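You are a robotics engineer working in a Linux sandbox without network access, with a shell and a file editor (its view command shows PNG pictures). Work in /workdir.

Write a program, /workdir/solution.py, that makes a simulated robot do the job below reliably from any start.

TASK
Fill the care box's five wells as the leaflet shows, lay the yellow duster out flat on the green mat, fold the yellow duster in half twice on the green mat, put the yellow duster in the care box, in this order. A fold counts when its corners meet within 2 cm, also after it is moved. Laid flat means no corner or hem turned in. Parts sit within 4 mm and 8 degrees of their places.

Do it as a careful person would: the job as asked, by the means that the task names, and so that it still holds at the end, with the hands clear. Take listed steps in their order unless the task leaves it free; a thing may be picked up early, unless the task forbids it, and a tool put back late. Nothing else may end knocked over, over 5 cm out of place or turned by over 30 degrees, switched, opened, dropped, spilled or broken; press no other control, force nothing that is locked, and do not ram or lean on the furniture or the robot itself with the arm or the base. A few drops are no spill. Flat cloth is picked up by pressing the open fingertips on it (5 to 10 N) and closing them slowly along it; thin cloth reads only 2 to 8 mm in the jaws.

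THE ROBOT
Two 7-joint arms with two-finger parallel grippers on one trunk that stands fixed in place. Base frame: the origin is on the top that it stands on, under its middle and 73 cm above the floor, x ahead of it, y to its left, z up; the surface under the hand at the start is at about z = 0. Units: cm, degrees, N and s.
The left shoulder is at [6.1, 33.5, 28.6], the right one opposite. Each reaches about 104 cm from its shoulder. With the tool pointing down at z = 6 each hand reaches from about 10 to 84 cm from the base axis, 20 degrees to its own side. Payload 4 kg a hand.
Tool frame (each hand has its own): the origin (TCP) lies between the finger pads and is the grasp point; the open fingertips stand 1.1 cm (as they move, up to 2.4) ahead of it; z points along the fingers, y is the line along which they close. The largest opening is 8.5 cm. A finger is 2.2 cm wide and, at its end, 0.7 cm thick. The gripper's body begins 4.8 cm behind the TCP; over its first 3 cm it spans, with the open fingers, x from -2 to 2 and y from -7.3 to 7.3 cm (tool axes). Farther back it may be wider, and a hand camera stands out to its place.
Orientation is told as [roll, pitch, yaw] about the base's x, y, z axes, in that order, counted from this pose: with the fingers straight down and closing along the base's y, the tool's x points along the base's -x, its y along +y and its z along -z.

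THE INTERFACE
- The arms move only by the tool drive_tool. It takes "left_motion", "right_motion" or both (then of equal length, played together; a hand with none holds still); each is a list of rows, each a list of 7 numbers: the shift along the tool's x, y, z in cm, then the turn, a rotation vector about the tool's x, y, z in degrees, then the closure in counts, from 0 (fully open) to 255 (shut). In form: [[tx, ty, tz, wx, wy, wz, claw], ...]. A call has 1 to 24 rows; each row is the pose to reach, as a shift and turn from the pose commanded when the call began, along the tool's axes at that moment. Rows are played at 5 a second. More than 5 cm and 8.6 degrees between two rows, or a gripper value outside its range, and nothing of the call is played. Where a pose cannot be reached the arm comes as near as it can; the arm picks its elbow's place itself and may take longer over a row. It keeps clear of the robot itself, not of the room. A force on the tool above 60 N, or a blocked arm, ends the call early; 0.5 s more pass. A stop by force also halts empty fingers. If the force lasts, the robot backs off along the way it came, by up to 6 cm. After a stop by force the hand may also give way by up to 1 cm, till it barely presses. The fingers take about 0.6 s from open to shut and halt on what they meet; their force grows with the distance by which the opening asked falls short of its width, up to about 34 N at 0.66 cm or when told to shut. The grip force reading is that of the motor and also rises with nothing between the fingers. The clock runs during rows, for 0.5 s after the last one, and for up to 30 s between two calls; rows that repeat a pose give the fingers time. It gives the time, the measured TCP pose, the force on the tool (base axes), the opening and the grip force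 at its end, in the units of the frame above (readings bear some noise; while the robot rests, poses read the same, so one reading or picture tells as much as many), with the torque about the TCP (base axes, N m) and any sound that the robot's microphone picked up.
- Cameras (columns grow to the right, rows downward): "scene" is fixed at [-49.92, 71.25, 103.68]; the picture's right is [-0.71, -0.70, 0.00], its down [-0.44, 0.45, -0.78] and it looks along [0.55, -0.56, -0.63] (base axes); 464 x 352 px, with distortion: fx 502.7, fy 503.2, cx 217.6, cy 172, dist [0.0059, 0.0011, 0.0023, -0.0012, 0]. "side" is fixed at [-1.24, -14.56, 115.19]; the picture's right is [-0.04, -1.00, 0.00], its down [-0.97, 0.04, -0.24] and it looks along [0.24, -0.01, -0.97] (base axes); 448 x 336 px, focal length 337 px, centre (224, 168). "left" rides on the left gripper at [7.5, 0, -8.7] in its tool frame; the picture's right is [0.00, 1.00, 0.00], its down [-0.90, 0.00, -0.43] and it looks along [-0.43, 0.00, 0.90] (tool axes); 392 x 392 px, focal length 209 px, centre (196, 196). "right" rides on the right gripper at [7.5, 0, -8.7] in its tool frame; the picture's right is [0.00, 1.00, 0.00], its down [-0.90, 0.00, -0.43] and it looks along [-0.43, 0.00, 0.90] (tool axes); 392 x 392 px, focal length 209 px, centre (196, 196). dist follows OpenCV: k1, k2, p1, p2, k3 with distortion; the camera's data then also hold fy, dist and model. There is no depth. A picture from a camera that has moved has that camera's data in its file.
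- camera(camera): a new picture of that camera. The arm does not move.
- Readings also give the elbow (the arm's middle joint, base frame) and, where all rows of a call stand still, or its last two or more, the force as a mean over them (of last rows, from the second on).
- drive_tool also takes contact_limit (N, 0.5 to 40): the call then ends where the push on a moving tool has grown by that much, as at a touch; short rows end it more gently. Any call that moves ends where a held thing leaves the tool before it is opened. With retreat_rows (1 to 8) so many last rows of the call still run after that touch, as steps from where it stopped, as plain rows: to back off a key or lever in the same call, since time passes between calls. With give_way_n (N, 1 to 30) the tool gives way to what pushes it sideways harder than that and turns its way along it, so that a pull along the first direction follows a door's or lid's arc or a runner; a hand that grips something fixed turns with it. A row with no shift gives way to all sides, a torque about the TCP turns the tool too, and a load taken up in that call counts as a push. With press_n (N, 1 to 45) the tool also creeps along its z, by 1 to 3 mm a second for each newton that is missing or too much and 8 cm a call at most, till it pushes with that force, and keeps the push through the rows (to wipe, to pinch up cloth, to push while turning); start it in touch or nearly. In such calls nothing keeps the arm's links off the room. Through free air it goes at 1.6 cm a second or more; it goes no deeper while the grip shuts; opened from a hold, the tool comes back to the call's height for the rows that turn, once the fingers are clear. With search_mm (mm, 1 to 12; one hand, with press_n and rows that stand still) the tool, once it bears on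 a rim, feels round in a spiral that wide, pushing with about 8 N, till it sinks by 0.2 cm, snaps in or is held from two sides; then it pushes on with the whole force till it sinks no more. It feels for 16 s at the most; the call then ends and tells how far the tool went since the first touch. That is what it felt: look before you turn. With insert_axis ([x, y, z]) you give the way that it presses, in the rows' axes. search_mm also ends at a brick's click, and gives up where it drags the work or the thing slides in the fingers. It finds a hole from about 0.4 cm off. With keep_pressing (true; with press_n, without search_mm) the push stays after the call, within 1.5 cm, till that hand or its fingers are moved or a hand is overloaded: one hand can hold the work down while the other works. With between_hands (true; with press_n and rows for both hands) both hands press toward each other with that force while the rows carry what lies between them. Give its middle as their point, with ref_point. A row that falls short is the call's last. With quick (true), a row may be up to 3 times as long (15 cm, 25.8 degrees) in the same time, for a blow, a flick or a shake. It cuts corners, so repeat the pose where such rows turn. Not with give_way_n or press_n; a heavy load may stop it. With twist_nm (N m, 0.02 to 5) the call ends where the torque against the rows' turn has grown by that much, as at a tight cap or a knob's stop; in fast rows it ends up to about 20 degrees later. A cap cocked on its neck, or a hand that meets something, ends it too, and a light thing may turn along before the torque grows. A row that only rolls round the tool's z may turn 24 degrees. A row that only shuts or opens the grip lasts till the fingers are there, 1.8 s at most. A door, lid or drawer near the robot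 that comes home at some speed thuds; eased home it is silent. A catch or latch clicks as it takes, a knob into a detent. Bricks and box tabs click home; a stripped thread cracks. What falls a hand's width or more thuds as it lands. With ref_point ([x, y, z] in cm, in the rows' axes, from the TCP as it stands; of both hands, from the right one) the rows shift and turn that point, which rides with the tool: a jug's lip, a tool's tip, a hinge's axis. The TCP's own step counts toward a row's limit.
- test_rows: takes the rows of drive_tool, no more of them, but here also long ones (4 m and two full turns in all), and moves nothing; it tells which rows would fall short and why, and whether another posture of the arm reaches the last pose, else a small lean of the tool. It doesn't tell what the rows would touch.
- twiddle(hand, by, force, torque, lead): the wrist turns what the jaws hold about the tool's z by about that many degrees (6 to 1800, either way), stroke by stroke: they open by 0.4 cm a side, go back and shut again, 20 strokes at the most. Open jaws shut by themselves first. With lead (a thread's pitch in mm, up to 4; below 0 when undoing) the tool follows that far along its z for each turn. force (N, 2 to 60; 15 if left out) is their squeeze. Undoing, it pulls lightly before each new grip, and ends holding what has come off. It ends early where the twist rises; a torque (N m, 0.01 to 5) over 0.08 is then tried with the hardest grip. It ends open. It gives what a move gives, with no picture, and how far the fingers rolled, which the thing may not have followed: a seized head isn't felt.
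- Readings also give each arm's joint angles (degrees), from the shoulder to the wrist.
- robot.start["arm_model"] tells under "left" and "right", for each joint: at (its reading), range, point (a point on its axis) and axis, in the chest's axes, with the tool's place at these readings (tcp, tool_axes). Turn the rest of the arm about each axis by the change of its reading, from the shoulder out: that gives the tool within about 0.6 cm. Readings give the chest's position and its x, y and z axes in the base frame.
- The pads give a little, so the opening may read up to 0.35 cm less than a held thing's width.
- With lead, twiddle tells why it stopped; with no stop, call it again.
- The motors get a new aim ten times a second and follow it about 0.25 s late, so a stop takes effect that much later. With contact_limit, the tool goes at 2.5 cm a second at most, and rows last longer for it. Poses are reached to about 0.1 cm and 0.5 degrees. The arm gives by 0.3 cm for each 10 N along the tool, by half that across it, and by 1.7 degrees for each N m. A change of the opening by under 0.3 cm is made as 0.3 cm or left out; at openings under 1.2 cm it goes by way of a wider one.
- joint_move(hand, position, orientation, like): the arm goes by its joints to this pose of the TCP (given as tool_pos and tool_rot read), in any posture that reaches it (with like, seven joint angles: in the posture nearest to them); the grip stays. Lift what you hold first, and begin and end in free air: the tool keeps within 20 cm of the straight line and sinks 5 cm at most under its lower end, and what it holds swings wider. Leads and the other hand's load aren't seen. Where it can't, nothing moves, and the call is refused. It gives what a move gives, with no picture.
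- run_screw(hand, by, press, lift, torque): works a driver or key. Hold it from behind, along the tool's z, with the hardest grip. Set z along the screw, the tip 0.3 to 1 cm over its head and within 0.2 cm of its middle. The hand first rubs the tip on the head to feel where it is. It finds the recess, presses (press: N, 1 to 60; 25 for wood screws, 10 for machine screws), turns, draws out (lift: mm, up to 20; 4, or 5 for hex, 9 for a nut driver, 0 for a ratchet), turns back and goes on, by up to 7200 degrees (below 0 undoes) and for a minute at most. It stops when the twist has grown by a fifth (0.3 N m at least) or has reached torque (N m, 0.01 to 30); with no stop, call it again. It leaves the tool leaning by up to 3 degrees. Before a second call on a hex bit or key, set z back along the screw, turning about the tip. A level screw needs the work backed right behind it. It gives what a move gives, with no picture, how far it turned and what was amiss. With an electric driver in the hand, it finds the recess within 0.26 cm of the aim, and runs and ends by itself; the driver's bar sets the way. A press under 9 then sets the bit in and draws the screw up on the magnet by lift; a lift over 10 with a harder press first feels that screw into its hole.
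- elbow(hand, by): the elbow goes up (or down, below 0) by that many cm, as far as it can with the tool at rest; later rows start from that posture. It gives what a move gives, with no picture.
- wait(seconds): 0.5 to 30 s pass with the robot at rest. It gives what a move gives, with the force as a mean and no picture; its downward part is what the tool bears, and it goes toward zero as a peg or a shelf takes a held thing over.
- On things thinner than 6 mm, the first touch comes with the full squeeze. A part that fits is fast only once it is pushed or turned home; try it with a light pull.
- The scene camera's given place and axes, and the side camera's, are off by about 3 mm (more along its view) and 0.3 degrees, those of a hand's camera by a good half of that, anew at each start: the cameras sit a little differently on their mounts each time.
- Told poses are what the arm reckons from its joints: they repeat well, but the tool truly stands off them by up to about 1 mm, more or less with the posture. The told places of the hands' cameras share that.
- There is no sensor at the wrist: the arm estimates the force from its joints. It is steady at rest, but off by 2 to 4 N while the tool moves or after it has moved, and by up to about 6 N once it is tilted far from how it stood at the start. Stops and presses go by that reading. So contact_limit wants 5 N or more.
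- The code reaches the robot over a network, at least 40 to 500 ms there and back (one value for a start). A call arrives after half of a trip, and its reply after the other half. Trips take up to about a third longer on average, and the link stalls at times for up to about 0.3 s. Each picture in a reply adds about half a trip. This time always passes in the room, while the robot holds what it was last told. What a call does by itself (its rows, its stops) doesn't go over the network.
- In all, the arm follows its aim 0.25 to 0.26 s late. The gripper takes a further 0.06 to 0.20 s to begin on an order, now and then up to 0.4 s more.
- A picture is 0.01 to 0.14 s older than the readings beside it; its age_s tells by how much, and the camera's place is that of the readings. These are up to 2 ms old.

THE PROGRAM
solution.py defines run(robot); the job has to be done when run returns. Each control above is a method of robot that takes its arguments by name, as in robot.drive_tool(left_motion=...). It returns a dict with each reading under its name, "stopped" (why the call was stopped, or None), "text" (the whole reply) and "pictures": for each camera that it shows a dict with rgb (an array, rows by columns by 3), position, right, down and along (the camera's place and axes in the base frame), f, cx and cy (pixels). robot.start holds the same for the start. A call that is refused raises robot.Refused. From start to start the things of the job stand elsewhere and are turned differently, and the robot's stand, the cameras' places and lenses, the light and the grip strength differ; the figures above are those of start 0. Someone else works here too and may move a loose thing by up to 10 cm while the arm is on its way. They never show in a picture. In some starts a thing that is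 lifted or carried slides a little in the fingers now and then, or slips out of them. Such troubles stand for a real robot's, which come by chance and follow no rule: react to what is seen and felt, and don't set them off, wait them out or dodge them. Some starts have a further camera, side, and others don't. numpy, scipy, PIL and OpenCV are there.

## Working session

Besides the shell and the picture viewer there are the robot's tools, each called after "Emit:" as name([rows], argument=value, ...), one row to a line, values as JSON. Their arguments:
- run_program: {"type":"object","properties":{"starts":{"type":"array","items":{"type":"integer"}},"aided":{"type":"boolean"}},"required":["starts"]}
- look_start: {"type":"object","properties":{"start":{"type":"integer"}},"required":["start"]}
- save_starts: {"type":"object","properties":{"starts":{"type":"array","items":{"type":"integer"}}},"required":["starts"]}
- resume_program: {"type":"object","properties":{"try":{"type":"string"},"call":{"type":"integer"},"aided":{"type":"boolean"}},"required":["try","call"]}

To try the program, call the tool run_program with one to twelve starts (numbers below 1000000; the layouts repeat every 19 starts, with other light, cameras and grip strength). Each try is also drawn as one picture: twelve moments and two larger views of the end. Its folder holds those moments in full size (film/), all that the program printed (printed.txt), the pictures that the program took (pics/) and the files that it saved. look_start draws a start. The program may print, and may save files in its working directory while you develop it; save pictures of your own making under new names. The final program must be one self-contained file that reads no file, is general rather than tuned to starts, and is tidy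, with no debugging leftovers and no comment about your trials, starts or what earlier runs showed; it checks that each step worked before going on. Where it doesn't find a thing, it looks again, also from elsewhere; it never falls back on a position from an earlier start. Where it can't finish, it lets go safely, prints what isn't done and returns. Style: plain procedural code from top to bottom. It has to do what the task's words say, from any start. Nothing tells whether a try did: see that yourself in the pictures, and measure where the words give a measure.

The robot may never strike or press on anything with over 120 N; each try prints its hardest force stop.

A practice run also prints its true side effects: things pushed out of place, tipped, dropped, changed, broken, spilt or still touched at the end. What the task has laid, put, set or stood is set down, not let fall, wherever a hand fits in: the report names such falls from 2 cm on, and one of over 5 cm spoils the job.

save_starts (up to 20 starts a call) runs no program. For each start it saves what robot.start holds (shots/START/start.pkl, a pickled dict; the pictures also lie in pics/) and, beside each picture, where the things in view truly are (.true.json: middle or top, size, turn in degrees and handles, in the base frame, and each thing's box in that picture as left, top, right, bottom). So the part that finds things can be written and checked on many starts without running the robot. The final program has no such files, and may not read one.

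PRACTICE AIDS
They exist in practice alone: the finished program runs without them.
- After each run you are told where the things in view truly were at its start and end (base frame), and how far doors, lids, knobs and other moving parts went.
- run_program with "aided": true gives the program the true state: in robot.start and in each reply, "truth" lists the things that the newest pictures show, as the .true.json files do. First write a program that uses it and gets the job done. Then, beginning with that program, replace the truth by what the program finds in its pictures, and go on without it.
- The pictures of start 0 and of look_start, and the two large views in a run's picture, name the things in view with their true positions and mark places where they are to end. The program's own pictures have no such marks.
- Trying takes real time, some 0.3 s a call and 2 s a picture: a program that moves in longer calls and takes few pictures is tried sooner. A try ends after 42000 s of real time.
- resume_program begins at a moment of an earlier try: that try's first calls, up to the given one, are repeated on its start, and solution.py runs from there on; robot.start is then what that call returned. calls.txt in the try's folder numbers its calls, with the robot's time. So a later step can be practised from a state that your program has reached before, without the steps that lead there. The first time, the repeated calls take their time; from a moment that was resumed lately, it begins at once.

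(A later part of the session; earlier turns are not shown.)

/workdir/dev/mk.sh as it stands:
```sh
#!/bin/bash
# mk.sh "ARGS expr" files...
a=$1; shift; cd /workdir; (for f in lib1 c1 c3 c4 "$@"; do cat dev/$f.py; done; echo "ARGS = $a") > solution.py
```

```bash
cd /workdir && ls s dev && wc -l s/*.py && cat mk.sh && cat s/cloth.py
```

```text
dev:
c1.py
c2.py
c3.py
c4.py
c5.py
crop.py
data.py
e1.py
e10.py
e11.py
e12.py
e13.py
e2.py
e3.py
e4.py
e5.py
e6.py
e7.py
e8.py
e9.py
fv.py
kin.py
lib0.py
lib1.py
mk.sh
mock.py
mock2.py
mont.py
pm.py
stats.pkl
stats.py
stats2.py
t1.py
t2.py
t3.py
t4.py
t5.py
t6.py

s:
cloth.py
debug.py
models.py
motion.py
parts.py
places.py
vision.py
x1.py
x2.py
  390 s/cloth.py
   29 s/debug.py
  176 s/models.py
  296 s/motion.py
  494 s/parts.py
  109 s/places.py
   83 s/vision.py
   88 s/x1.py
    7 s/x2.py
 1672 total
#!/bin/bash
cd /workdir; (cat s/motion.py s/debug.py; for f in "$@"; do cat s/$f.py; done) > solution.py
# ---------------------------------------------------------------- seeing the duster

SIDE = 31.2                                 # of the duster
CELL, PACE = 0.2, 0.25                      # grain of a top view; step along an outline


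def on_mat(x, y, z=0):
    return S['mat'][0] + turn(UP, S['mat'][1]) @ [x, y, z]


def yellow(rgb):
    r, g, b = np.moveaxis(blur(rgb, 0.8), -1, 0)
    excess = (r + g) / 2 - b
    purity = excess / (r + 10)
    core = (purity > 0.45) & (g > 0.65 * r) & (g < 1.05 * r) & (excess > 40)
    if core.sum() < 50:
        return core
    return (r > 0.97 * g) & (g > 0.65 * r) & ((excess > 0.5 * np.median(excess[core])) | (purity > 0.42) & (excess > 25))


def trace(pic, centre, z=0.4):
    """The duster in a picture: its outline counterclockwise, how creased it looks along that, and whether all is in view."""
    steps = np.arange(-44, 44, CELL)
    places = np.stack(np.meshgrid(centre[0] + steps, centre[1] + steps, [z], indexing='ij'), axis=-1)[:, :, 0]
    uv = project(pic, places)
    rgb, shown = sample(pic['rgb'].astype(np.float32), uv), sample(pic['open'], uv) > 0.9
    mask = cv2.morphologyEx((yellow(rgb) & shown).astype(np.uint8), cv2.MORPH_CLOSE, np.ones((3, 3)))
    loop = max(cv2.findContours(mask, cv2.RETR_EXTERNAL, cv2.CHAIN_APPROX_NONE)[0], key=cv2.contourArea, default=None)
    if loop is None or cv2.contourArea(loop) * CELL ** 2 < 60:
        return None
    inner = cv2.erode(cv2.drawContours(np.zeros_like(mask), [loop], 0, 1, -1), np.ones((5, 5))).astype(np.float32)

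    def local_mean(image, cm):
        return blur(image * inner, cm / CELL) / (blur(inner, cm / CELL) + 1e-6)

    tone = np.log(rgb + 25)
    creases = local_mean(sum(np.abs(local_mean(t, 0.3) - local_mean(t, 1.2)) for t in (tone[..., 1], tone[..., 2])), 2)
    cells = tuple(loop[::-1, 0, ::-1].T)
    line = ndimage.gaussian_filter1d(np.column_stack([places[cells], creases[cells]]), 1.5, axis=0, mode='wrap')
    line = line if area(line) > 0 else line[::-1]
    run = np.cumsum(np.linalg.norm((line - np.roll(line, 1, 0))[:, :2], axis=1))
    line = np.stack([np.interp(np.arange(0, run[-1], PACE), run, column, period=run[-1]) for column in line.T], axis=1)
    return dict(outline=line[:, :3] * [1, 1, 0], creases=line[:, 3], whole=cv2.erode(shown * np.uint8(1), np.ones((5, 5)))[cells].all())


def area(outline):
    return float(np.sum(outline[:, 0] * np.roll(outline[:, 1], -1) - outline[:, 1] * np.roll(outline[:, 0], -1)) / 2)


def bends(outline, near, far):
    """At each point of an outline: the inner angle between the stretches near to far cm either way, and its middle heading."""
    back, on = (np.roll(outline, s * int(far / PACE), 0) - np.roll(outline, s * int(near / PACE), 0) for s in (1, -1))
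    angle = np.degrees(np.arctan2(np.cross(on, back)[:, 2], (on * back).sum(axis=1))) % 360
    return angle, np.degrees(np.arctan2(on[:, 1], on[:, 0])) + angle / 2


def tips(outline):
    angle = bends(outline, 0, 2)[0]
    return np.flatnonzero((angle == ndimage.minimum_filter1d(angle, 21, mode='wrap')) & (angle < 145))


def rectangle(outline):
    """The least rectangle round an outline: its middle, its yaw, its depth along that and its width."""
    yaw = (cv2.minAreaRect(outline[:, :2].astype(np.float32))[2] + 45) % 90 - 45
    local = outline @ turn(UP, yaw)
    return turn(UP, yaw) @ (local.max(axis=0) + local.min(axis=0)) / 2, yaw, *np.ptp(local, axis=0)[:2]


def corner_cuts(outline):
    """How far the outline stays from each corner of its rectangle: far left, near left, near right, far right."""
    return np.linalg.norm(frame(*rectangle(outline), 0, 99)[:, None] - outline, axis=2).min(axis=1)


def stand_by():
    """Takes the right hand off the mat."""
    travel('right', leaning('right', at([24, S['mat'][0][1] - 36], 24), 0))


def look_at_duster(centre, height=52, tag='look'):
    """The whole duster from above. Looks from other places till it is in view."""
    stand_by()
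    elsewhere = [on_mat(-4, 26), on_mat(0, 0), on_mat(-14, -14), on_mat(10, 24), on_mat(-16, 40)]
    for attempt in range(7):
        pose = eye_pose('left', at(centre, height), 0, 8)
        shape = pose and travel('left', pose) and trace(picture('left', tag), centre)
        if shape and (shape['whole'] or attempt > 2):
            du(tag); log('area %.0f' % area(shape['outline']), 'rect', *rectangle(shape['outline']), corner_cuts(shape['outline']))  #D
            for hand in HANDS:
                straighten(hand)
            return shape
        log('LOOK AGAIN', centre, bool(pose), bool(shape))  #D
        centre = rectangle(shape['outline'])[0] if shape else elsewhere[attempt % len(elsewhere)]
    raise Failed('the duster is nowhere to be seen')


# ---------------------------------------------------------------- holding cloth

def at_tips(tip, R):
    """The pose in which the lowest edge of the fingertips is at the height of tip."""
    return tip - TIP * R[:, 2] + 1.1 * abs(R[2, 0]) * UP, R


def leaning(hand, tip, yaw, away=ORIGIN):
    """A pose for the fingertips, the wrist leaning by the vector away (degrees) and along the arm as its reach needs."""
    base = Rot.from_rotvec(np.cross(UP, away), degrees=True).as_matrix() @ downward(yaw)
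    side, best = np.cross(tip - SHOULDER[hand], UP), (-np.inf, None)
    for angle in sorted(range(-44, 70, 2), key=abs):
        pose = at_tips(tip, turn(side, angle) @ base)
        best = max(best, (slack(hand, *pose), pose), key=lambda b: b[0])
        if best[0] > 1:
            break
    return best[1]


def limbs(hand, p, R):
    """Balls (x, y, z, radius) that cover a hand, its camera and its forearm."""
    local = np.array([[0, 1.6, 0, 1.6], [0, -1.6, 0, 1.6], [0, 3.5, -5.5, 2.8], [0, -3.5, -5.5, 2.8], [7.5, 0, -10.5, 3.4],
                      *([0, 0, -z, 4.4] for z in (10, 15, 20, 25, WRIST))])
    q = np.radians(posture(hand, p, R)[0])
    wrist = p - WRIST * R[:, 2]
    elbow = SHOULDER[hand] + UPPER_ARM * (np.sin(q[1]) * way(heading(wrist - SHOULDER[hand])) + np.cos(q[1]) * UP)
    return np.vstack([np.column_stack([p + local[:, :3] @ R.T, local[:, 3]]), np.linspace([*wrist, 4.6], [*elbow, 5], 6)[1:]])


def hold_poses(hand, grip, keys):
    """A hand's poses for keys (middle, spin, widening) of a pair of hands; grip is its (offset from their middle, yaw)."""
    offset, yaw = grip
    span, poses = 2 * np.linalg.norm(offset), []
    for middle, spin, more in keys:
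        out = turn(UP, spin) @ offset * 2 / max(span, 1)
        away = out * np.clip(1.5 * (25 - span - more), 0, 20)
        poses.append(leaning(hand, middle + out * (span + more) / 2, yaw + spin, away))
    return poses


def pinch_choices(hand, spot, middle, keys, points):
    """The ways for a hand to pinch at a spot (place, closing line, strictness) and to follow keys, as (cost, pose, yaw, balls)."""
    place, closing, strictness = spot
    choices = []
    for yaw in closing + 90 + np.arange(0, 360, 15):
        cost = strictness * abs(wrap(2 * (yaw - closing - 90))) / 2
        later = hold_poses(hand, (at(place - middle, 0), yaw), keys) if cost < 100 else None
        if later is None or any(slack(hand, *pose) < 0 or clearance(*pose, 4, points) < 0.5 for pose in later):
            continue
        rolls = [posture(hand, *pose)[0][6] for pose in later]
        for tilt in (0, 8, -8, 16, -16, 24, -24, 32, -32, 40):
            p, R = at_tips(place, downward(yaw, tilt))
            roll = np.array([posture(hand, p, R)[0][6]] + rolls)
            if (min(slack(hand, p + z * UP, R) for z in (0, 7)) >= 0 and np.abs(np.diff(roll)).max() < 170
                    and clearance(p, R, 5, points) > 0.5):
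                strain = abs(tilt) + 0.04 * np.abs(roll).max() + 0.5 * max(0, np.abs(roll).max() - 130)
                choices.append((cost + strain, (p, R), yaw, [limbs(hand, *pose) for pose in [(p, R)] + later]))
    return sorted(choices, key=lambda choice: choice[0])[:70]


def plan_pinch(spots, keys=()):
    """The cheapest (cost, poses, grips) for one hand or both to pinch at spots and to follow keys clear of each other."""
    middle, points = np.mean([spot[0] for spot in spots.values()], axis=0), obstacles()
    choices = [pinch_choices(hand, spot, middle, keys, points) for hand, spot in spots.items()]
    if not all(choices):
        return np.inf, None, None
    costs = np.array([choice[0] for choice in choices[0]])
    if len(choices) == 2:
        a, b = (np.array([choice[3] for choice in c]) for c in choices)
        room = np.array([(np.linalg.norm(balls[:, :, None, :3] - b[:, :, None, :, :3], axis=-1)
                          - balls[:, :, None, 3] - b[:, :, None, :, 3]).min(axis=(1, 2, 3)) for balls in a])
        costs = costs[:, None] + [choice[0] for choice in choices[1]] + np.where(room < 2, np.inf, 8 * np.maximum(0, 5 - room))
    best = {hand: c[k] for hand, c, k in zip(spots, choices, np.unravel_index(np.argmin(costs), costs.shape))}
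    return (costs.min(), {hand: choice[1] for hand, choice in best.items()},
            {hand: (at(spots[hand][0] - middle, 0), choice[2]) for hand, choice in best.items()})


def reach_down(poses, gap):
    """Sets the fingertips of the hands just above the cloth. Returns whether they got there."""
    for hand, (p, R) in poses.items():
        if not travel(hand, (p + 7 * UP, R), 16 if hand == 'right' else 12):
            return False
    return move({hand: [(p + 0.3 * UP, R, claw(gap))] for hand, (p, R) in poses.items()}, step=2.5)


def holds_cloth(hand):
    return reading(hand, 'finger_gap') > 0.1


def pinch(hands, gap, force, shift=ORIGIN):
    """Presses the open fingertips on the cloth and shuts them along it. Returns whether all hands hold some."""
    for wait in (3, 0, 0):
        shares = [0] * wait + list(np.linspace(0, 1, 7)[1:]) + [1]
        closures = [claw(gap * (1 - f)) for f in shares[:-2]] + [SHUT] * 2
        if play({hand: [(S['aim'][hand][0] + f * gap * shift, S['aim'][hand][1], c) for f, c in zip(shares, closures)]
                 for hand in hands}, press_n=force):
            break
        gap = max(reading(hand, 'finger_gap') for hand in hands)
    pinched = [reading(hand, 'finger_gap') for hand in hands]  #D
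    play({hand: [(measured(hand)[0] + z * UP, S['aim'][hand][1], SHUT) for z in (0.2, 0.2, 0.7, 1.4, 2.2)] for hand in hands})
    log('pinched', pinched, [reading(hand, 'finger_gap') for hand in hands])  #D
    return all(holds_cloth(hand) for hand in hands)


def release(hands, gap=4.5):
    stay(hands, [claw(gap)] * 7, [0, 0, 0, 1, 3, 6, 10])


def take_cloth(poses, gap=4.2, force=6):
    """Pinches the cloth in each hand, trying a second time with a hand that comes up empty. Returns whether all hold."""
    for more in (0, 0.8):
        if not reach_down(poses, gap + more) if more == 0 else not move(
                {hand: [(p + 0.3 * UP, R, claw(gap + more))] for hand, (p, R) in empty.items()}, step=0.7):
            break
        empty = poses if more == 0 else empty
        if pinch(list(empty), gap + more, force + 5 * more):
            return True
        empty = {hand: pose for hand, pose in poses.items() if not holds_cloth(hand)}
    release(list(poses))
    return False


def swing(grips, keys, step=4.5, **options):
    """Takes the hands that hold the cloth through keys (middle, spin, widening). Returns whether they got through."""
    fine = [keys[0]]
    for a, b in zip(keys, keys[1:]):
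        count = int(np.ceil(max(np.linalg.norm(b[0] - a[0]) / 9, abs(b[1] - a[1]) / 20, abs(b[2] - a[2]) / 6, 0.1)))
        fine += [[u + (v - u) * (k + 1) / count for u, v in zip(a, b)] for k in range(count)]
    return move({hand: hold_poses(hand, grip, fine) for hand, grip in grips.items()}, step=step, **options)


def lift_way(start, top, spin):
    """Keys from the table up to top, turning by spin on the way."""
    return [(at(start, 8), 0, 0), (at(0.7 * start + 0.3 * top, 0.75 * top[2]), 0.3 * spin, 0),
            (at(0.3 * start + 0.7 * top, top[2] + 1), 0.7 * spin, 0), (top, spin, 0)]


def lay_way(end, toward, length, run):
    """Places through which the top of a hanging cloth goes, so that its lower hem trails and it comes to lie straight."""
    return [at(end - s * way(toward), z) for s, z in
            ((run, length + 2.8), (run - 6.5, length + 0.3), (run - 13, length - 2.6), (2.5, 2.5), (0, 1.2))]


def lay(grips, places, spin, more=0):
    """Draws the hanging cloth down onto the table, also if a hand loses it on the way."""
    keys = [(place, spin, more) for place in places]
    if not swing(grips, keys[1:], step=3.5):
        swing(grips, keys[-2:], step=3.5)


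# ---------------------------------------------------------------- spreading the duster

def drag_out(shape, index):
    """Hangs the duster from a tip and trails it across the mat, so that a corner comes last. Returns whether it did."""
    inward = bends(shape['outline'], 0.75, 5)[1][index]
    place = at(shape['outline'][index] + 2.6 * way(inward), 0.3)
    places = [on_mat(2, y, z) for y, z in ((33, 45), (25, 41), (14, 32), (-11, 3), (-14, 1.2))]
    cost, poses, grips = plan_pinch({'left': (place, inward + 90, 0.3)}, [(places[0], 0, 0), (places[-1], 0, 0)])
    log('DRAG', place, 'cost %.0f' % cost, grips and round(wrap(grips['left'][1])))  #D
    if cost == np.inf or not take_cloth(poses):
        return False
    swing(grips, lift_way(place, places[0], 0), hold=1)
    du('hang')  #D
    lay(grips, places, 0)
    release(['left'])
    S['held'] = [places[-1]]
    return True


def hem_pairs(shape, back):
    """Stretches of the outline that may be a hem, from a tip that trailed farthest toward back; the likeliest first."""
    outline, count = shape['outline'], len(shape['outline'])
    depth, ends, angle = outline @ way(back), tips(outline), bends(outline, 0.75, 5)[0]
    pairs = []
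    for a in ends[depth[ends] > depth[ends].max() - 5]:
        for sense in (1, -1):
            options = []
            for steps in range(int(14 / PACE), min(int(38 / PACE), count // 2)):
                run = (a + sense * np.arange(steps + 1)) % count
                b, chord = run[-1], outline[run[-1]] - outline[a]
                span = np.linalg.norm(chord)
                if 15 < span < 33.5 and (b in ends or steps % 6 == 0):
                    bulge = sense * np.cross(outline[run] - outline[a], chord / span)[:, 2]
                    crumpled = max([0] + [7 - dist(outline[b], place) for place in S['held']])
                    cost = (3 * bulge.max() - 5 * bulge.min() + max(0, 30 - span) + 3 * crumpled + 100 * shape['creases'][b]
                            + 5 * (b not in ends) + depth.max() - depth[a] + 0.08 * abs(angle[a] - 90))
                    options.append((cost, *(a, b)[::sense]))
            pairs += sorted(options)[:1]
    return sorted(pairs)


def clean_hem(outline, a, b):
    """Whether the outline from a to b is a whole hem with square corners."""
    count, chord = len(outline), outline[b] - outline[a]
    run = outline[(a + np.arange((b - a) % count)) % count]
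    sides = [outline[(k + s * 32) % count] - outline[(k + s * 4) % count] for k, s in ((a, -1), (b, 1))]
    return (np.linalg.norm(chord) > 29 and np.abs(np.cross(run - outline[a], unit(chord))).max() < 2.2
            and all(abs(wrap(heading(side) - heading(chord) - 90)) < 20 for side in sides))


def turn_over(shape, a, b):
    """Lifts the duster by a stretch of its outline, draws that taut and lays the rest out behind it. Returns whether it did."""
    outline, count = shape['outline'], len(shape['outline'])
    spare = int(np.clip(dist(outline[a], outline[b]) - 24, 0, 8) / 2 / PACE)
    angle, inward = bends(outline, 0.75, 4)
    spots = [(at(outline[k] + 2.5 * way(inward[k]), 0.3), inward[k] + 90 * (angle[k] < 130), 0.2)
             for k in ((a + spare) % count, (b - spare) % count)]
    middle, span = (spots[0][0] + spots[1][0]) / 2, dist(spots[0][0], spots[1][0])
    end = at([max(on_mat(-15, 0)[0], 24), on_mat(0, span / 2 - 11)[1]], 0)
    places = lay_way(end, 180, 30, on_mat(26, 0)[0] - end[0])
    plans = []
    for left, right in (spots, spots[::-1]):
        spin = wrap(90 - heading(left[0] - right[0]))
        if abs(spin) < 115:
            cost, poses, grips = plan_pinch({'left': left, 'right': right}, [(places[0], spin, 0), (places[-1], spin, 0)])
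            plans.append((cost + 0.1 * abs(spin), poses, grips, spin))
    cost, poses, grips, spin = min(plans, key=lambda plan: plan[0])
    log('TURN', spots[0][0], spots[1][0], 'span %.1f spin %.0f cost %.0f' % (span, spin, cost), grips and [(round(wrap(g[1])), round(np.degrees(np.arcsin(poses[h][1][2, 0])))) for h, g in grips.items()])  #D
    if cost == np.inf or not take_cloth(poses):
        return False
    swing(grips, lift_way(middle, places[0], spin), hold=1)
    more = draw_taut(grips, places[0], spin, span)
    if S.get('shake'): shake(grips)  #D
    du('hang')  #D
    lay(grips, [place + more / 2 * way(90) for place in places], spin, more)
    release(HANDS)
    S['held'] = [measured(hand)[0] for hand in HANDS]
    return True


def shake(grips):  #D
    stay(list(grips), [SHUT] * 8, [5, 5, -3, -3, 5, 5, 0, 0], quick=True)  #D


def draw_taut(grips, top, spin, span):
    """Moves the left hand away from the right one till the cloth between them pulls. Returns by how much."""
    most = 41 - span
    before = measured('left')
    f0 = [reading(h, 'wrist_force') for h in HANDS]  #D
    swing({'left': grips['left']}, [(top, spin, 0), (top + most / 2 * way(90), spin, most)], step=S.get('pace', 0.5), contact_limit=5)
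    (p, R), after = before, measured('left')
    more = (after[0] + TIP * after[1][:, 2] - p - TIP * R[:, 2])[1]
    log('taut %.1f -> %.1f' % (span, span + more), [(np.subtract(reading(h, 'wrist_force'), f), reading(h, 'finger_gap')) for h, f in zip(HANDS, f0)])  #D
    return more - 0.8


def lay_flat(shape, a, b, variant=0):
    """Lifts the duster by the corners of its far hem and lays it in the middle of the mat. Returns whether it did."""
    right, left = shape['outline'][[a, b]]
    along, spin = unit(left - right), wrap(90 - heading(left - right))
    out = np.cross(along, UP)
    gap, back, side, closing = ((3.0, 2.0, 1.6, 0), (4.2, 2.7, 1.6, 0), (3.6, 1.5, 2.5, 90), (4.2, 2.5, 1.6, 0))[variant]
    spots = {hand: (at(corner - back * out - s * side * along, 0.3), heading(out) + closing, 3)
             for hand, corner, s in (('left', left, 1), ('right', right, -1))}
    places = lay_way(on_mat(12, -1), 0, 27.5, min(35, on_mat(-3, 0)[0]))
    if variant == 3:
        end = at([max(on_mat(-13, 0)[0], 24), on_mat(0, 1)[1]], 0)
        places = lay_way(end, 180, 27.5, on_mat(25, 0)[0] - end[0])
    cost, poses, grips = plan_pinch(spots, [(places[0], spin, 0), (places[-1], spin, 0)])
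    log('FLAT', variant, 'spin %.0f cost %.0f' % (spin, cost), grips and [(round(wrap(g[1])), round(np.degrees(np.arcsin(poses[h][1][2, 0])))) for h, g in grips.items()])  #D
    if cost == np.inf or not take_cloth(poses, gap, 7):
        return False
    swing(grips, lift_way((spots['left'][0] + spots['right'][0]) / 2, places[0], spin), hold=1)
    if variant in (1, 2):
        places[-1][2] = 0.7
    lay(grips, places, spin, 0.2)
    du('laid')  #D
    if variant in (1, 2):
        outs = {'left': way(closing), 'right': way(-closing)}
        gaps = [0, 0] + list(np.linspace(0, gap + 1.5, 7)[1:])
        play({h: [(S['aim'][h][0] + outs[h] * g / 2, S['aim'][h][1], claw(g) if g else SHUT) for g in gaps] for h in HANDS}, press_n=5)
        shows(HANDS, 'ironed'); du('ironed')
        stay(HANDS, [claw(gap + 1.5)] * 3, [1, 4, 9])
    else:
        release(HANDS)
    S['held'] = []
    return True


def wipe(strokes, force=5):
    """strokes: hand -> (start, shift); the other hand holds the cloth down meanwhile."""
    cost, poses, grips = plan_pinch({h: (at(start, 0.5), heading(shift), 0.1) for h, (start, shift) in strokes.items()})
    log('WIPE', strokes, 'cost %.0f' % cost)  #D
    if cost == np.inf or not reach_down(poses, 0):
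        return False
    for hand, (start, shift) in strokes.items():
        if np.linalg.norm(shift) > 0.1:
            stay([other(hand)], [SHUT] * 4, press_n=12, keep_pressing=True)
            p, R = S['aim'][hand]
            play({hand: [(p + f * shift, R, SHUT) for f in [0] * 3 + list(np.linspace(0, 1, int(np.linalg.norm(shift) / 0.8) + 2)[1:])]}, press_n=force)
            shows(HANDS, 'wiped'); du('wiped')
    stay(HANDS, [SHUT] * 3, [1, 4, 9])
    return True
```

```bash
cd /workdir && cat s/motion.py s/debug.py s/x2.py
```

```text
"""Fills the care box's wells, spreads the duster, folds it twice and puts it in the box."""
import cv2
import numpy as np
from scipy import ndimage, spatial
from scipy.spatial.transform import Rotation as Rot

UP = np.array([0.0, 0.0, 1.0])
HANDS = ('left', 'right')
SHOULDER = {'left': np.array([6.0, 33.0, 28.6]), 'right': np.array([6.0, -33.0, 28.6])}
UPPER_ARM, FOREARM, WRIST = 42.1, 31.4, 30.95
TIP = 2.35                                  # fingertips ahead of the TCP, jaws half shut or less
EYE = np.array([7.5, 0.0, -8.7])            # hand camera in the tool frame
ZERO_POSE = np.diag([-1.0, 1.0, -1.0])
SHUT = 255

S = {}                                      # robot, newest readings, commanded poses, things found


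class Failed(Exception):
    """A step could not be done."""


# ---------------------------------------------------------------- geometry

def unit(v):
    return np.asarray(v, float) / np.linalg.norm(v)


def wrap(angle):
    return (angle + 180) % 360 - 180


def heading(v):
    return float(np.degrees(np.arctan2(v[1], v[0])))


def way(angle):
    return np.array([np.cos(np.radians(angle)), np.sin(np.radians(angle)), 0.0])


def at(p, z):
    return np.array([p[0], p[1], z], float)


def dist(a, b):
    return float(np.hypot(a[0] - b[0], a[1] - b[1]))


def turn(axis, angle):
    return Rot.from_rotvec(unit(axis) * angle, degrees=True).as_matrix()


def downward(yaw, tilt=0):
    """Tool axes with the camera on the side yaw, the fingers tilted toward that side about their closing line."""
    c, s = np.cos(np.radians(tilt)), np.sin(np.radians(tilt))
    return np.stack([c * way(yaw) + s * UP, way(yaw - 90), s * way(yaw) - c * UP], axis=1)


def lean_and_yaw(R):
    axis = np.cross(-UP, R[:, 2])
    size = np.linalg.norm(axis)
    lean = axis / size * np.arctan2(size, -R[2, 2]) if size > 1e-9 else axis
    return lean, heading(Rot.from_rotvec(-lean).apply(R[:, 0]))


def ring(centre, radius, z, count=16):
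    a = np.linspace(0, 2 * np.pi, count, endpoint=False)
    return np.stack([centre[0] + radius * np.cos(a), centre[1] + radius * np.sin(a), np.full(count, float(z))], axis=1)


def frame(centre, yaw, length, width, z, step=1.0):
    """Points along the sides of a level rectangle, counterclockwise."""
    corners = [at(centre, z) + u * length / 2 * way(yaw) + v * width / 2 * way(yaw + 90)
               for u, v in ((1, 1), (-1, 1), (-1, -1), (1, -1), (1, 1))]
    return np.vstack([np.linspace(a, b, int(np.ceil(dist(a, b) / step)), endpoint=False)
                      for a, b in zip(corners, corners[1:])])


# ---------------------------------------------------------------- the arms

def posture(hand, p, R):
    """Elbow-up joint angles for a pose, and the distance from shoulder to wrist."""
    w = p - WRIST * R[:, 2] - SHOULDER[hand]
    span = np.linalg.norm(w)
    a, b, d = UPPER_ARM, FOREARM, np.clip(span, 12, UPPER_ARM + FOREARM - 0.01)
    q1 = np.arctan2(w[1], w[0])
    q2 = np.arccos(w[2] / span) - np.arccos((a * a + d * d - b * b) / (2 * a * d))
    q4 = np.pi - np.arccos((a * a + b * b - d * d) / (2 * a * b))
    M = (turn(UP, np.degrees(q1)) @ turn([0, 1, 0], np.degrees(q2 + q4))).T @ R * [-1, -1, 1]
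    q5, q6, q7 = np.arctan2(M[1, 2], M[0, 2]), np.arccos(np.clip(M[2, 2], -1, 1)), np.arctan2(M[2, 1], -M[2, 0])
    s = 1 if hand == 'left' else -1
    return np.degrees([-s * q1, q2, 0, q4, s * q5, q6, s * q7]), span


def slack(hand, p, R):
    """How far inside its comfortable range the arm is at a pose, in cm; below 0 when outside."""
    q, span = posture(hand, p, R)
    return min(span - 27.5, 70.5 - span, (105 - q[5]) / 3, (166 - abs(q[6])) / 8, (150 - abs(q[4])) / 8)


def reading(hand, name):
    return S['last'][hand + '_' + name]


def measured(hand):
    R = Rot.from_euler('xyz', reading(hand, 'tool_rot'), degrees=True).as_matrix() @ ZERO_POSE
    return np.array(reading(hand, 'tool_pos'), float), R


def claw(gap):
    return float(np.interp(gap, [0, 4.17, 5.24, 8.52], [229, 126.5, 100, 0]))


def begin(robot):
    S.update(robot=robot, last=robot.start, parts={}, seated=set(), held=[])
    if 'clock' not in robot.start: S['last'] = robot.wait(seconds=0.5)  #D
    S['aim'] = {hand: measured(hand) for hand in HANDS}
    S['claw'] = {hand: claw(reading(hand, 'finger_gap')) for hand in HANDS}


def rows_for(hand, path):
    p0, R0 = S['aim'][hand]
    return [[*map(float, R0.T @ (p - p0)), *map(float, Rot.from_matrix(R0.T @ R).as_rotvec(degrees=True)), float(c)]
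            for p, R, c in path]


def play(paths, **options):
    """Plays rows, given for each hand as (position, axes, closure). Returns whether all were reached."""
    count = max(len(path) for path in paths.values())
    for k in range(0, count, 24):
        part = {hand: (path + path[-1:] * (count - len(path)))[k:k + 24] for hand, path in paths.items()}
        reply = S['last'] = S['robot'].drive_tool(**{h + '_motion': rows_for(h, part[h]) for h in part}, **options)
        S['calls'] += 1  #D
        short = bool(reply['stopped']) or 'short' in reply['text']
        if short: log('SHORT', [(h, part[h][-1][0], measured(h)[0]) for h in part], said(reply))  #D
        for hand, path in part.items():
            p, R, S['claw'][hand] = path[-1]
            here, axes = measured(hand)
            if 'press_n' in options and not reply['stopped']:
                p, R = here + 0.03 * options['press_n'] * axes[:, 2], axes
            elif short:
                p, R = here, axes
            elif np.linalg.norm(here - p) > 1: log('LAG', hand, p, here, said(reply))  #D
            S['aim'][hand] = (p, R)
        if short:
            return False
    return True


def move(ways, step=4.5, hold=0, **options):
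    """Moves the hands together through waypoints (position, axes[, closure])."""
    count = max(len(w) for w in ways.values())
    points = {hand: [(*S['aim'][hand], S['claw'][hand])] for hand in ways}
    for hand, w in ways.items():
        for goal in w + w[-1:] * (count - len(w)):
            points[hand].append((goal[0], goal[1], goal[2] if len(goal) > 2 else points[hand][-1][2]))
    spins = {h: [Rot.from_matrix(a[1].T @ b[1]).as_rotvec() for a, b in zip(P, P[1:])] for h, P in points.items()}
    costs = [max(max(np.linalg.norm(P[i + 1][0] - P[i][0]) / step, np.degrees(np.linalg.norm(spins[h][i])) / 8, 1e-3)
                 for h, P in points.items()) for i in range(count)]
    ends = np.concatenate([[0], np.cumsum(costs)])
    paths = {hand: [] for hand in ways}
    for t in np.linspace(0, ends[-1], int(np.ceil(ends[-1])) + 1)[1:]:
        i = min(np.searchsorted(ends, t) - 1, count - 1)
        f = (t - ends[i]) / costs[i]
        for hand, P in points.items():
            R = P[i][1] @ Rot.from_rotvec(spins[hand][i] * f).as_matrix()
            paths[hand].append((P[i][0] + f * (P[i + 1][0] - P[i][0]), R, P[i + 1][2]))
    return play({hand: path + path[-1:] * hold for hand, path in paths.items()}, **options)


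def stay(hands, closures, rises=None, **options):
    """Works the jaws on the spot, or straight above it."""
    rises = [0] * len(closures) if rises is None else rises
    return play({h: [(S['aim'][h][0] + z * UP, S['aim'][h][1], c) for c, z in zip(closures, rises)] for h in hands},
                **options)


def settle(hand, pose, step=2.5):
    """Brings a hand to rest at a pose, as exactly as its readings tell."""
    for _ in range(3):
        move({hand: [pose]}, step=step, hold=2)
        S['aim'][hand] = measured(hand)
        if np.linalg.norm(S['aim'][hand][0] - pose[0]) < 0.06:
            break


def reachable(hand, poses):
    S['calls'] += 1  #D
    try:
        text = S['robot'].test_rows(**{hand + '_motion': rows_for(hand, [(*pose[:2], 0) for pose in poses])})['text']
    except S['robot'].Refused as e:
        log('TEST REFUSED', e)  #D
        return False
    if 'short' in text: log('TEST', text[:260])  #D
    return 'short' not in text


def route(hand, start, goal, bow=0, count=8):
    """Waypoints on which the wrist swings round the shoulder and the last joint keeps off its stop, bowed sideways."""
    ends = []
    for p, R in (start, goal):
        w = p - WRIST * R[:, 2] - SHOULDER[hand]
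        lean, yaw = lean_and_yaw(R)
        ends.append([np.hypot(w[0], w[1]), heading(w), p[2], wrap(yaw - heading(w)), *turn(UP, -heading(w)) @ lean])
    poses = []
    for k, (radius, bearing, z, yaw, *lean) in enumerate(np.linspace(*ends, count + 1)[1:], 1):
        R = turn(UP, bearing) @ Rot.from_rotvec(lean).as_matrix() @ downward(yaw)
        aside = bow * np.sin(np.pi * k / count) * way(heading(goal[0] - start[0]) + 90)
        poses.append((at(SHOULDER[hand] + radius * way(bearing) + WRIST * R[:, 2] + aside, z), R))
    return poses


def raised(pose, z):
    return at(pose[0], max(pose[0][2], z)), pose[1]


def repose(hand, pose):
    """Goes to a pose by the joints, ending elbow-up. Returns whether the arm did."""
    p, R = pose
    angles = Rot.from_matrix(R @ ZERO_POSE).as_euler('xyz', degrees=True)
    try:
        S['last'] = S['robot'].joint_move(hand=hand, position=p.tolist(), orientation=angles.tolist(),
                                          like=posture(hand, p, R)[0].tolist())
    except S['robot'].Refused as e:
        log('REFUSED', hand, p, e)  #D
        return False
    S['calls'] += 1  #D
    S['last'] = S['robot'].wait(seconds=0.5)
    S['calls'] += 1  #D
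    S['aim'][hand] = measured(hand)
    return np.linalg.norm(S['aim'][hand][0] - p) < 1.5


def askew(hand):
    """How far the joints have wandered from the elbow-up posture, in degrees."""
    return np.abs(posture(hand, *measured(hand))[0] - reading(hand, 'joint angles')).max()


def straighten(hand):
    """Brings an arm whose hand is in free air back to the elbow-up posture, if it has wandered far from it."""
    if askew(hand) > 60:
        show(hand, 'ASKEW')  #D
        repose(hand, S['aim'][hand])


def free_way(hand, goal, height=16):
    """Waypoints to a pose through free air, no lower than height on the way; None if the arm has no such way."""
    start = raised(S['aim'][hand], height)
    for bow in (0, 12, -12, 24, -24):
        path = route(hand, start, raised(goal, height), bow)
        if all(clearance(*pose, 8.5, leaflet()) > 0.5 for pose in path) and reachable(hand, [start] + path + [goal]):
            return [start] + path + [goal]
    return None


def travel(hand, goal, height=16):
    """Takes an empty hand to a pose, opening it on the way. Returns whether it got there."""
    path = free_way(hand, goal, height)
    if path and move({hand: path[:1] + [(*pose, 0) for pose in path[1:]]}):
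        return True
    move({hand: [raised(S['aim'][hand], 26)]})
    stay([hand], [0])
    return repose(hand, raised(goal, 26)) and move({hand: [goal]})


def park(hand):
    """Takes a hand out of the other one's way."""
    p, yaw = ([36, 52, 30], 25) if hand == 'left' else ([24, -70, 32], -60)
    pose = np.array(p, float), downward(yaw)
    if np.linalg.norm(S['aim'][hand][0] - p) > 3:
        travel(hand, pose)
    straighten(hand)


def other(hand):
    return HANDS[hand == 'left']


def eye_pose(hand, eye, yaw, tilt=0):
    """The pose that puts a hand's camera at eye, or as near below it as the arm reaches."""
    for drop in range(0, 30, 2):
        for more in (0, 6, 12, 18, 24):
            R = downward(yaw, tilt + more)
            z = eye[2] - drop
            p = at(eye, z) - way(yaw) * z * np.tan(np.radians(more)) - R @ EYE
            if slack(hand, p, R) >= 0:
                return p, R
    return None


def picture(hand, tag=None):
    reply = S['robot'].camera(camera=hand)
    keep(reply, hand, tag)  #D
    return study(reply['pictures'][hand], measured(hand), reading(hand, 'finger_gap'))


import pickle, time
np.set_printoptions(precision=2, suppress=True, linewidth=200)
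T0 = time.time(); S.update(calls=0, n=0, truth={})
def log(*a):
    with open('log.txt', 'a') as f:
        print('[%5.1f|%4.0f|%d]' % (S['last']['clock'], time.time() - T0, S['calls']), *a, file=f)
def said(r):
    return [l for l in r['text'].split('\n') if not l.startswith(('left_', 'right_', 'chest', 'clock', 'truth'))]
def keep(r, cam, tag):
    S['calls'] += 1; S['n'] += 1
    for t in r.get('truth') or []: S['truth'][t['name'] + (' top' if 'top' in t else '')] = t
    pickle.dump({'pic': r['pictures'][cam], 'truth': r.get('truth'), 'read': {k: v for k, v in S['last'].items() if k not in ('pictures', 'truth', 'text')}}, open('p%02d_%s.pkl' % (S['n'], tag or cam), 'wb'))
def show(h, tag=''):
    r = S['last']
    log(tag, h, r[h + '_tool_pos'], 'F', r[h + '_wrist_force'], 'gap', r[h + '_finger_gap'], 'gf', r[h + '_grip_force'], 'q', np.round(r[h + '_joint angles']).astype(int))
def shows(hands, tag=''):
    for h in hands: show(h, tag)
def true(name):
    for t in S['last'].get('truth') or []: S['truth'][t['name'] + (' top' if 'top' in t else '')] = t
    return S['truth'].get(name)
def du(tag=''):
    t = true('yellow duster')
    if t: log(tag, 'duster', t['own_corners'], t['top_z'], t['lies_open'])
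NAMES = {'jar': 'beeswax jar', 'bottle': 'oak oil bottle', 'green pot': 'green touch-up pot', 'blue pot': 'blue touch-up pot', 'cork': 'cork block'}
def told(name):
    t = true(NAMES[name])
    log('found', name, S['parts'][name], t and (t['centre'], t['yaw'], t['tilt']), np.round(S['fit'][:2], 2))


def run(robot):
    begin(robot)
    try:
        fill_wells()
        log('DONE')
    except Failed as e:
        log('FAILED', e); print('FAILED', e)
```

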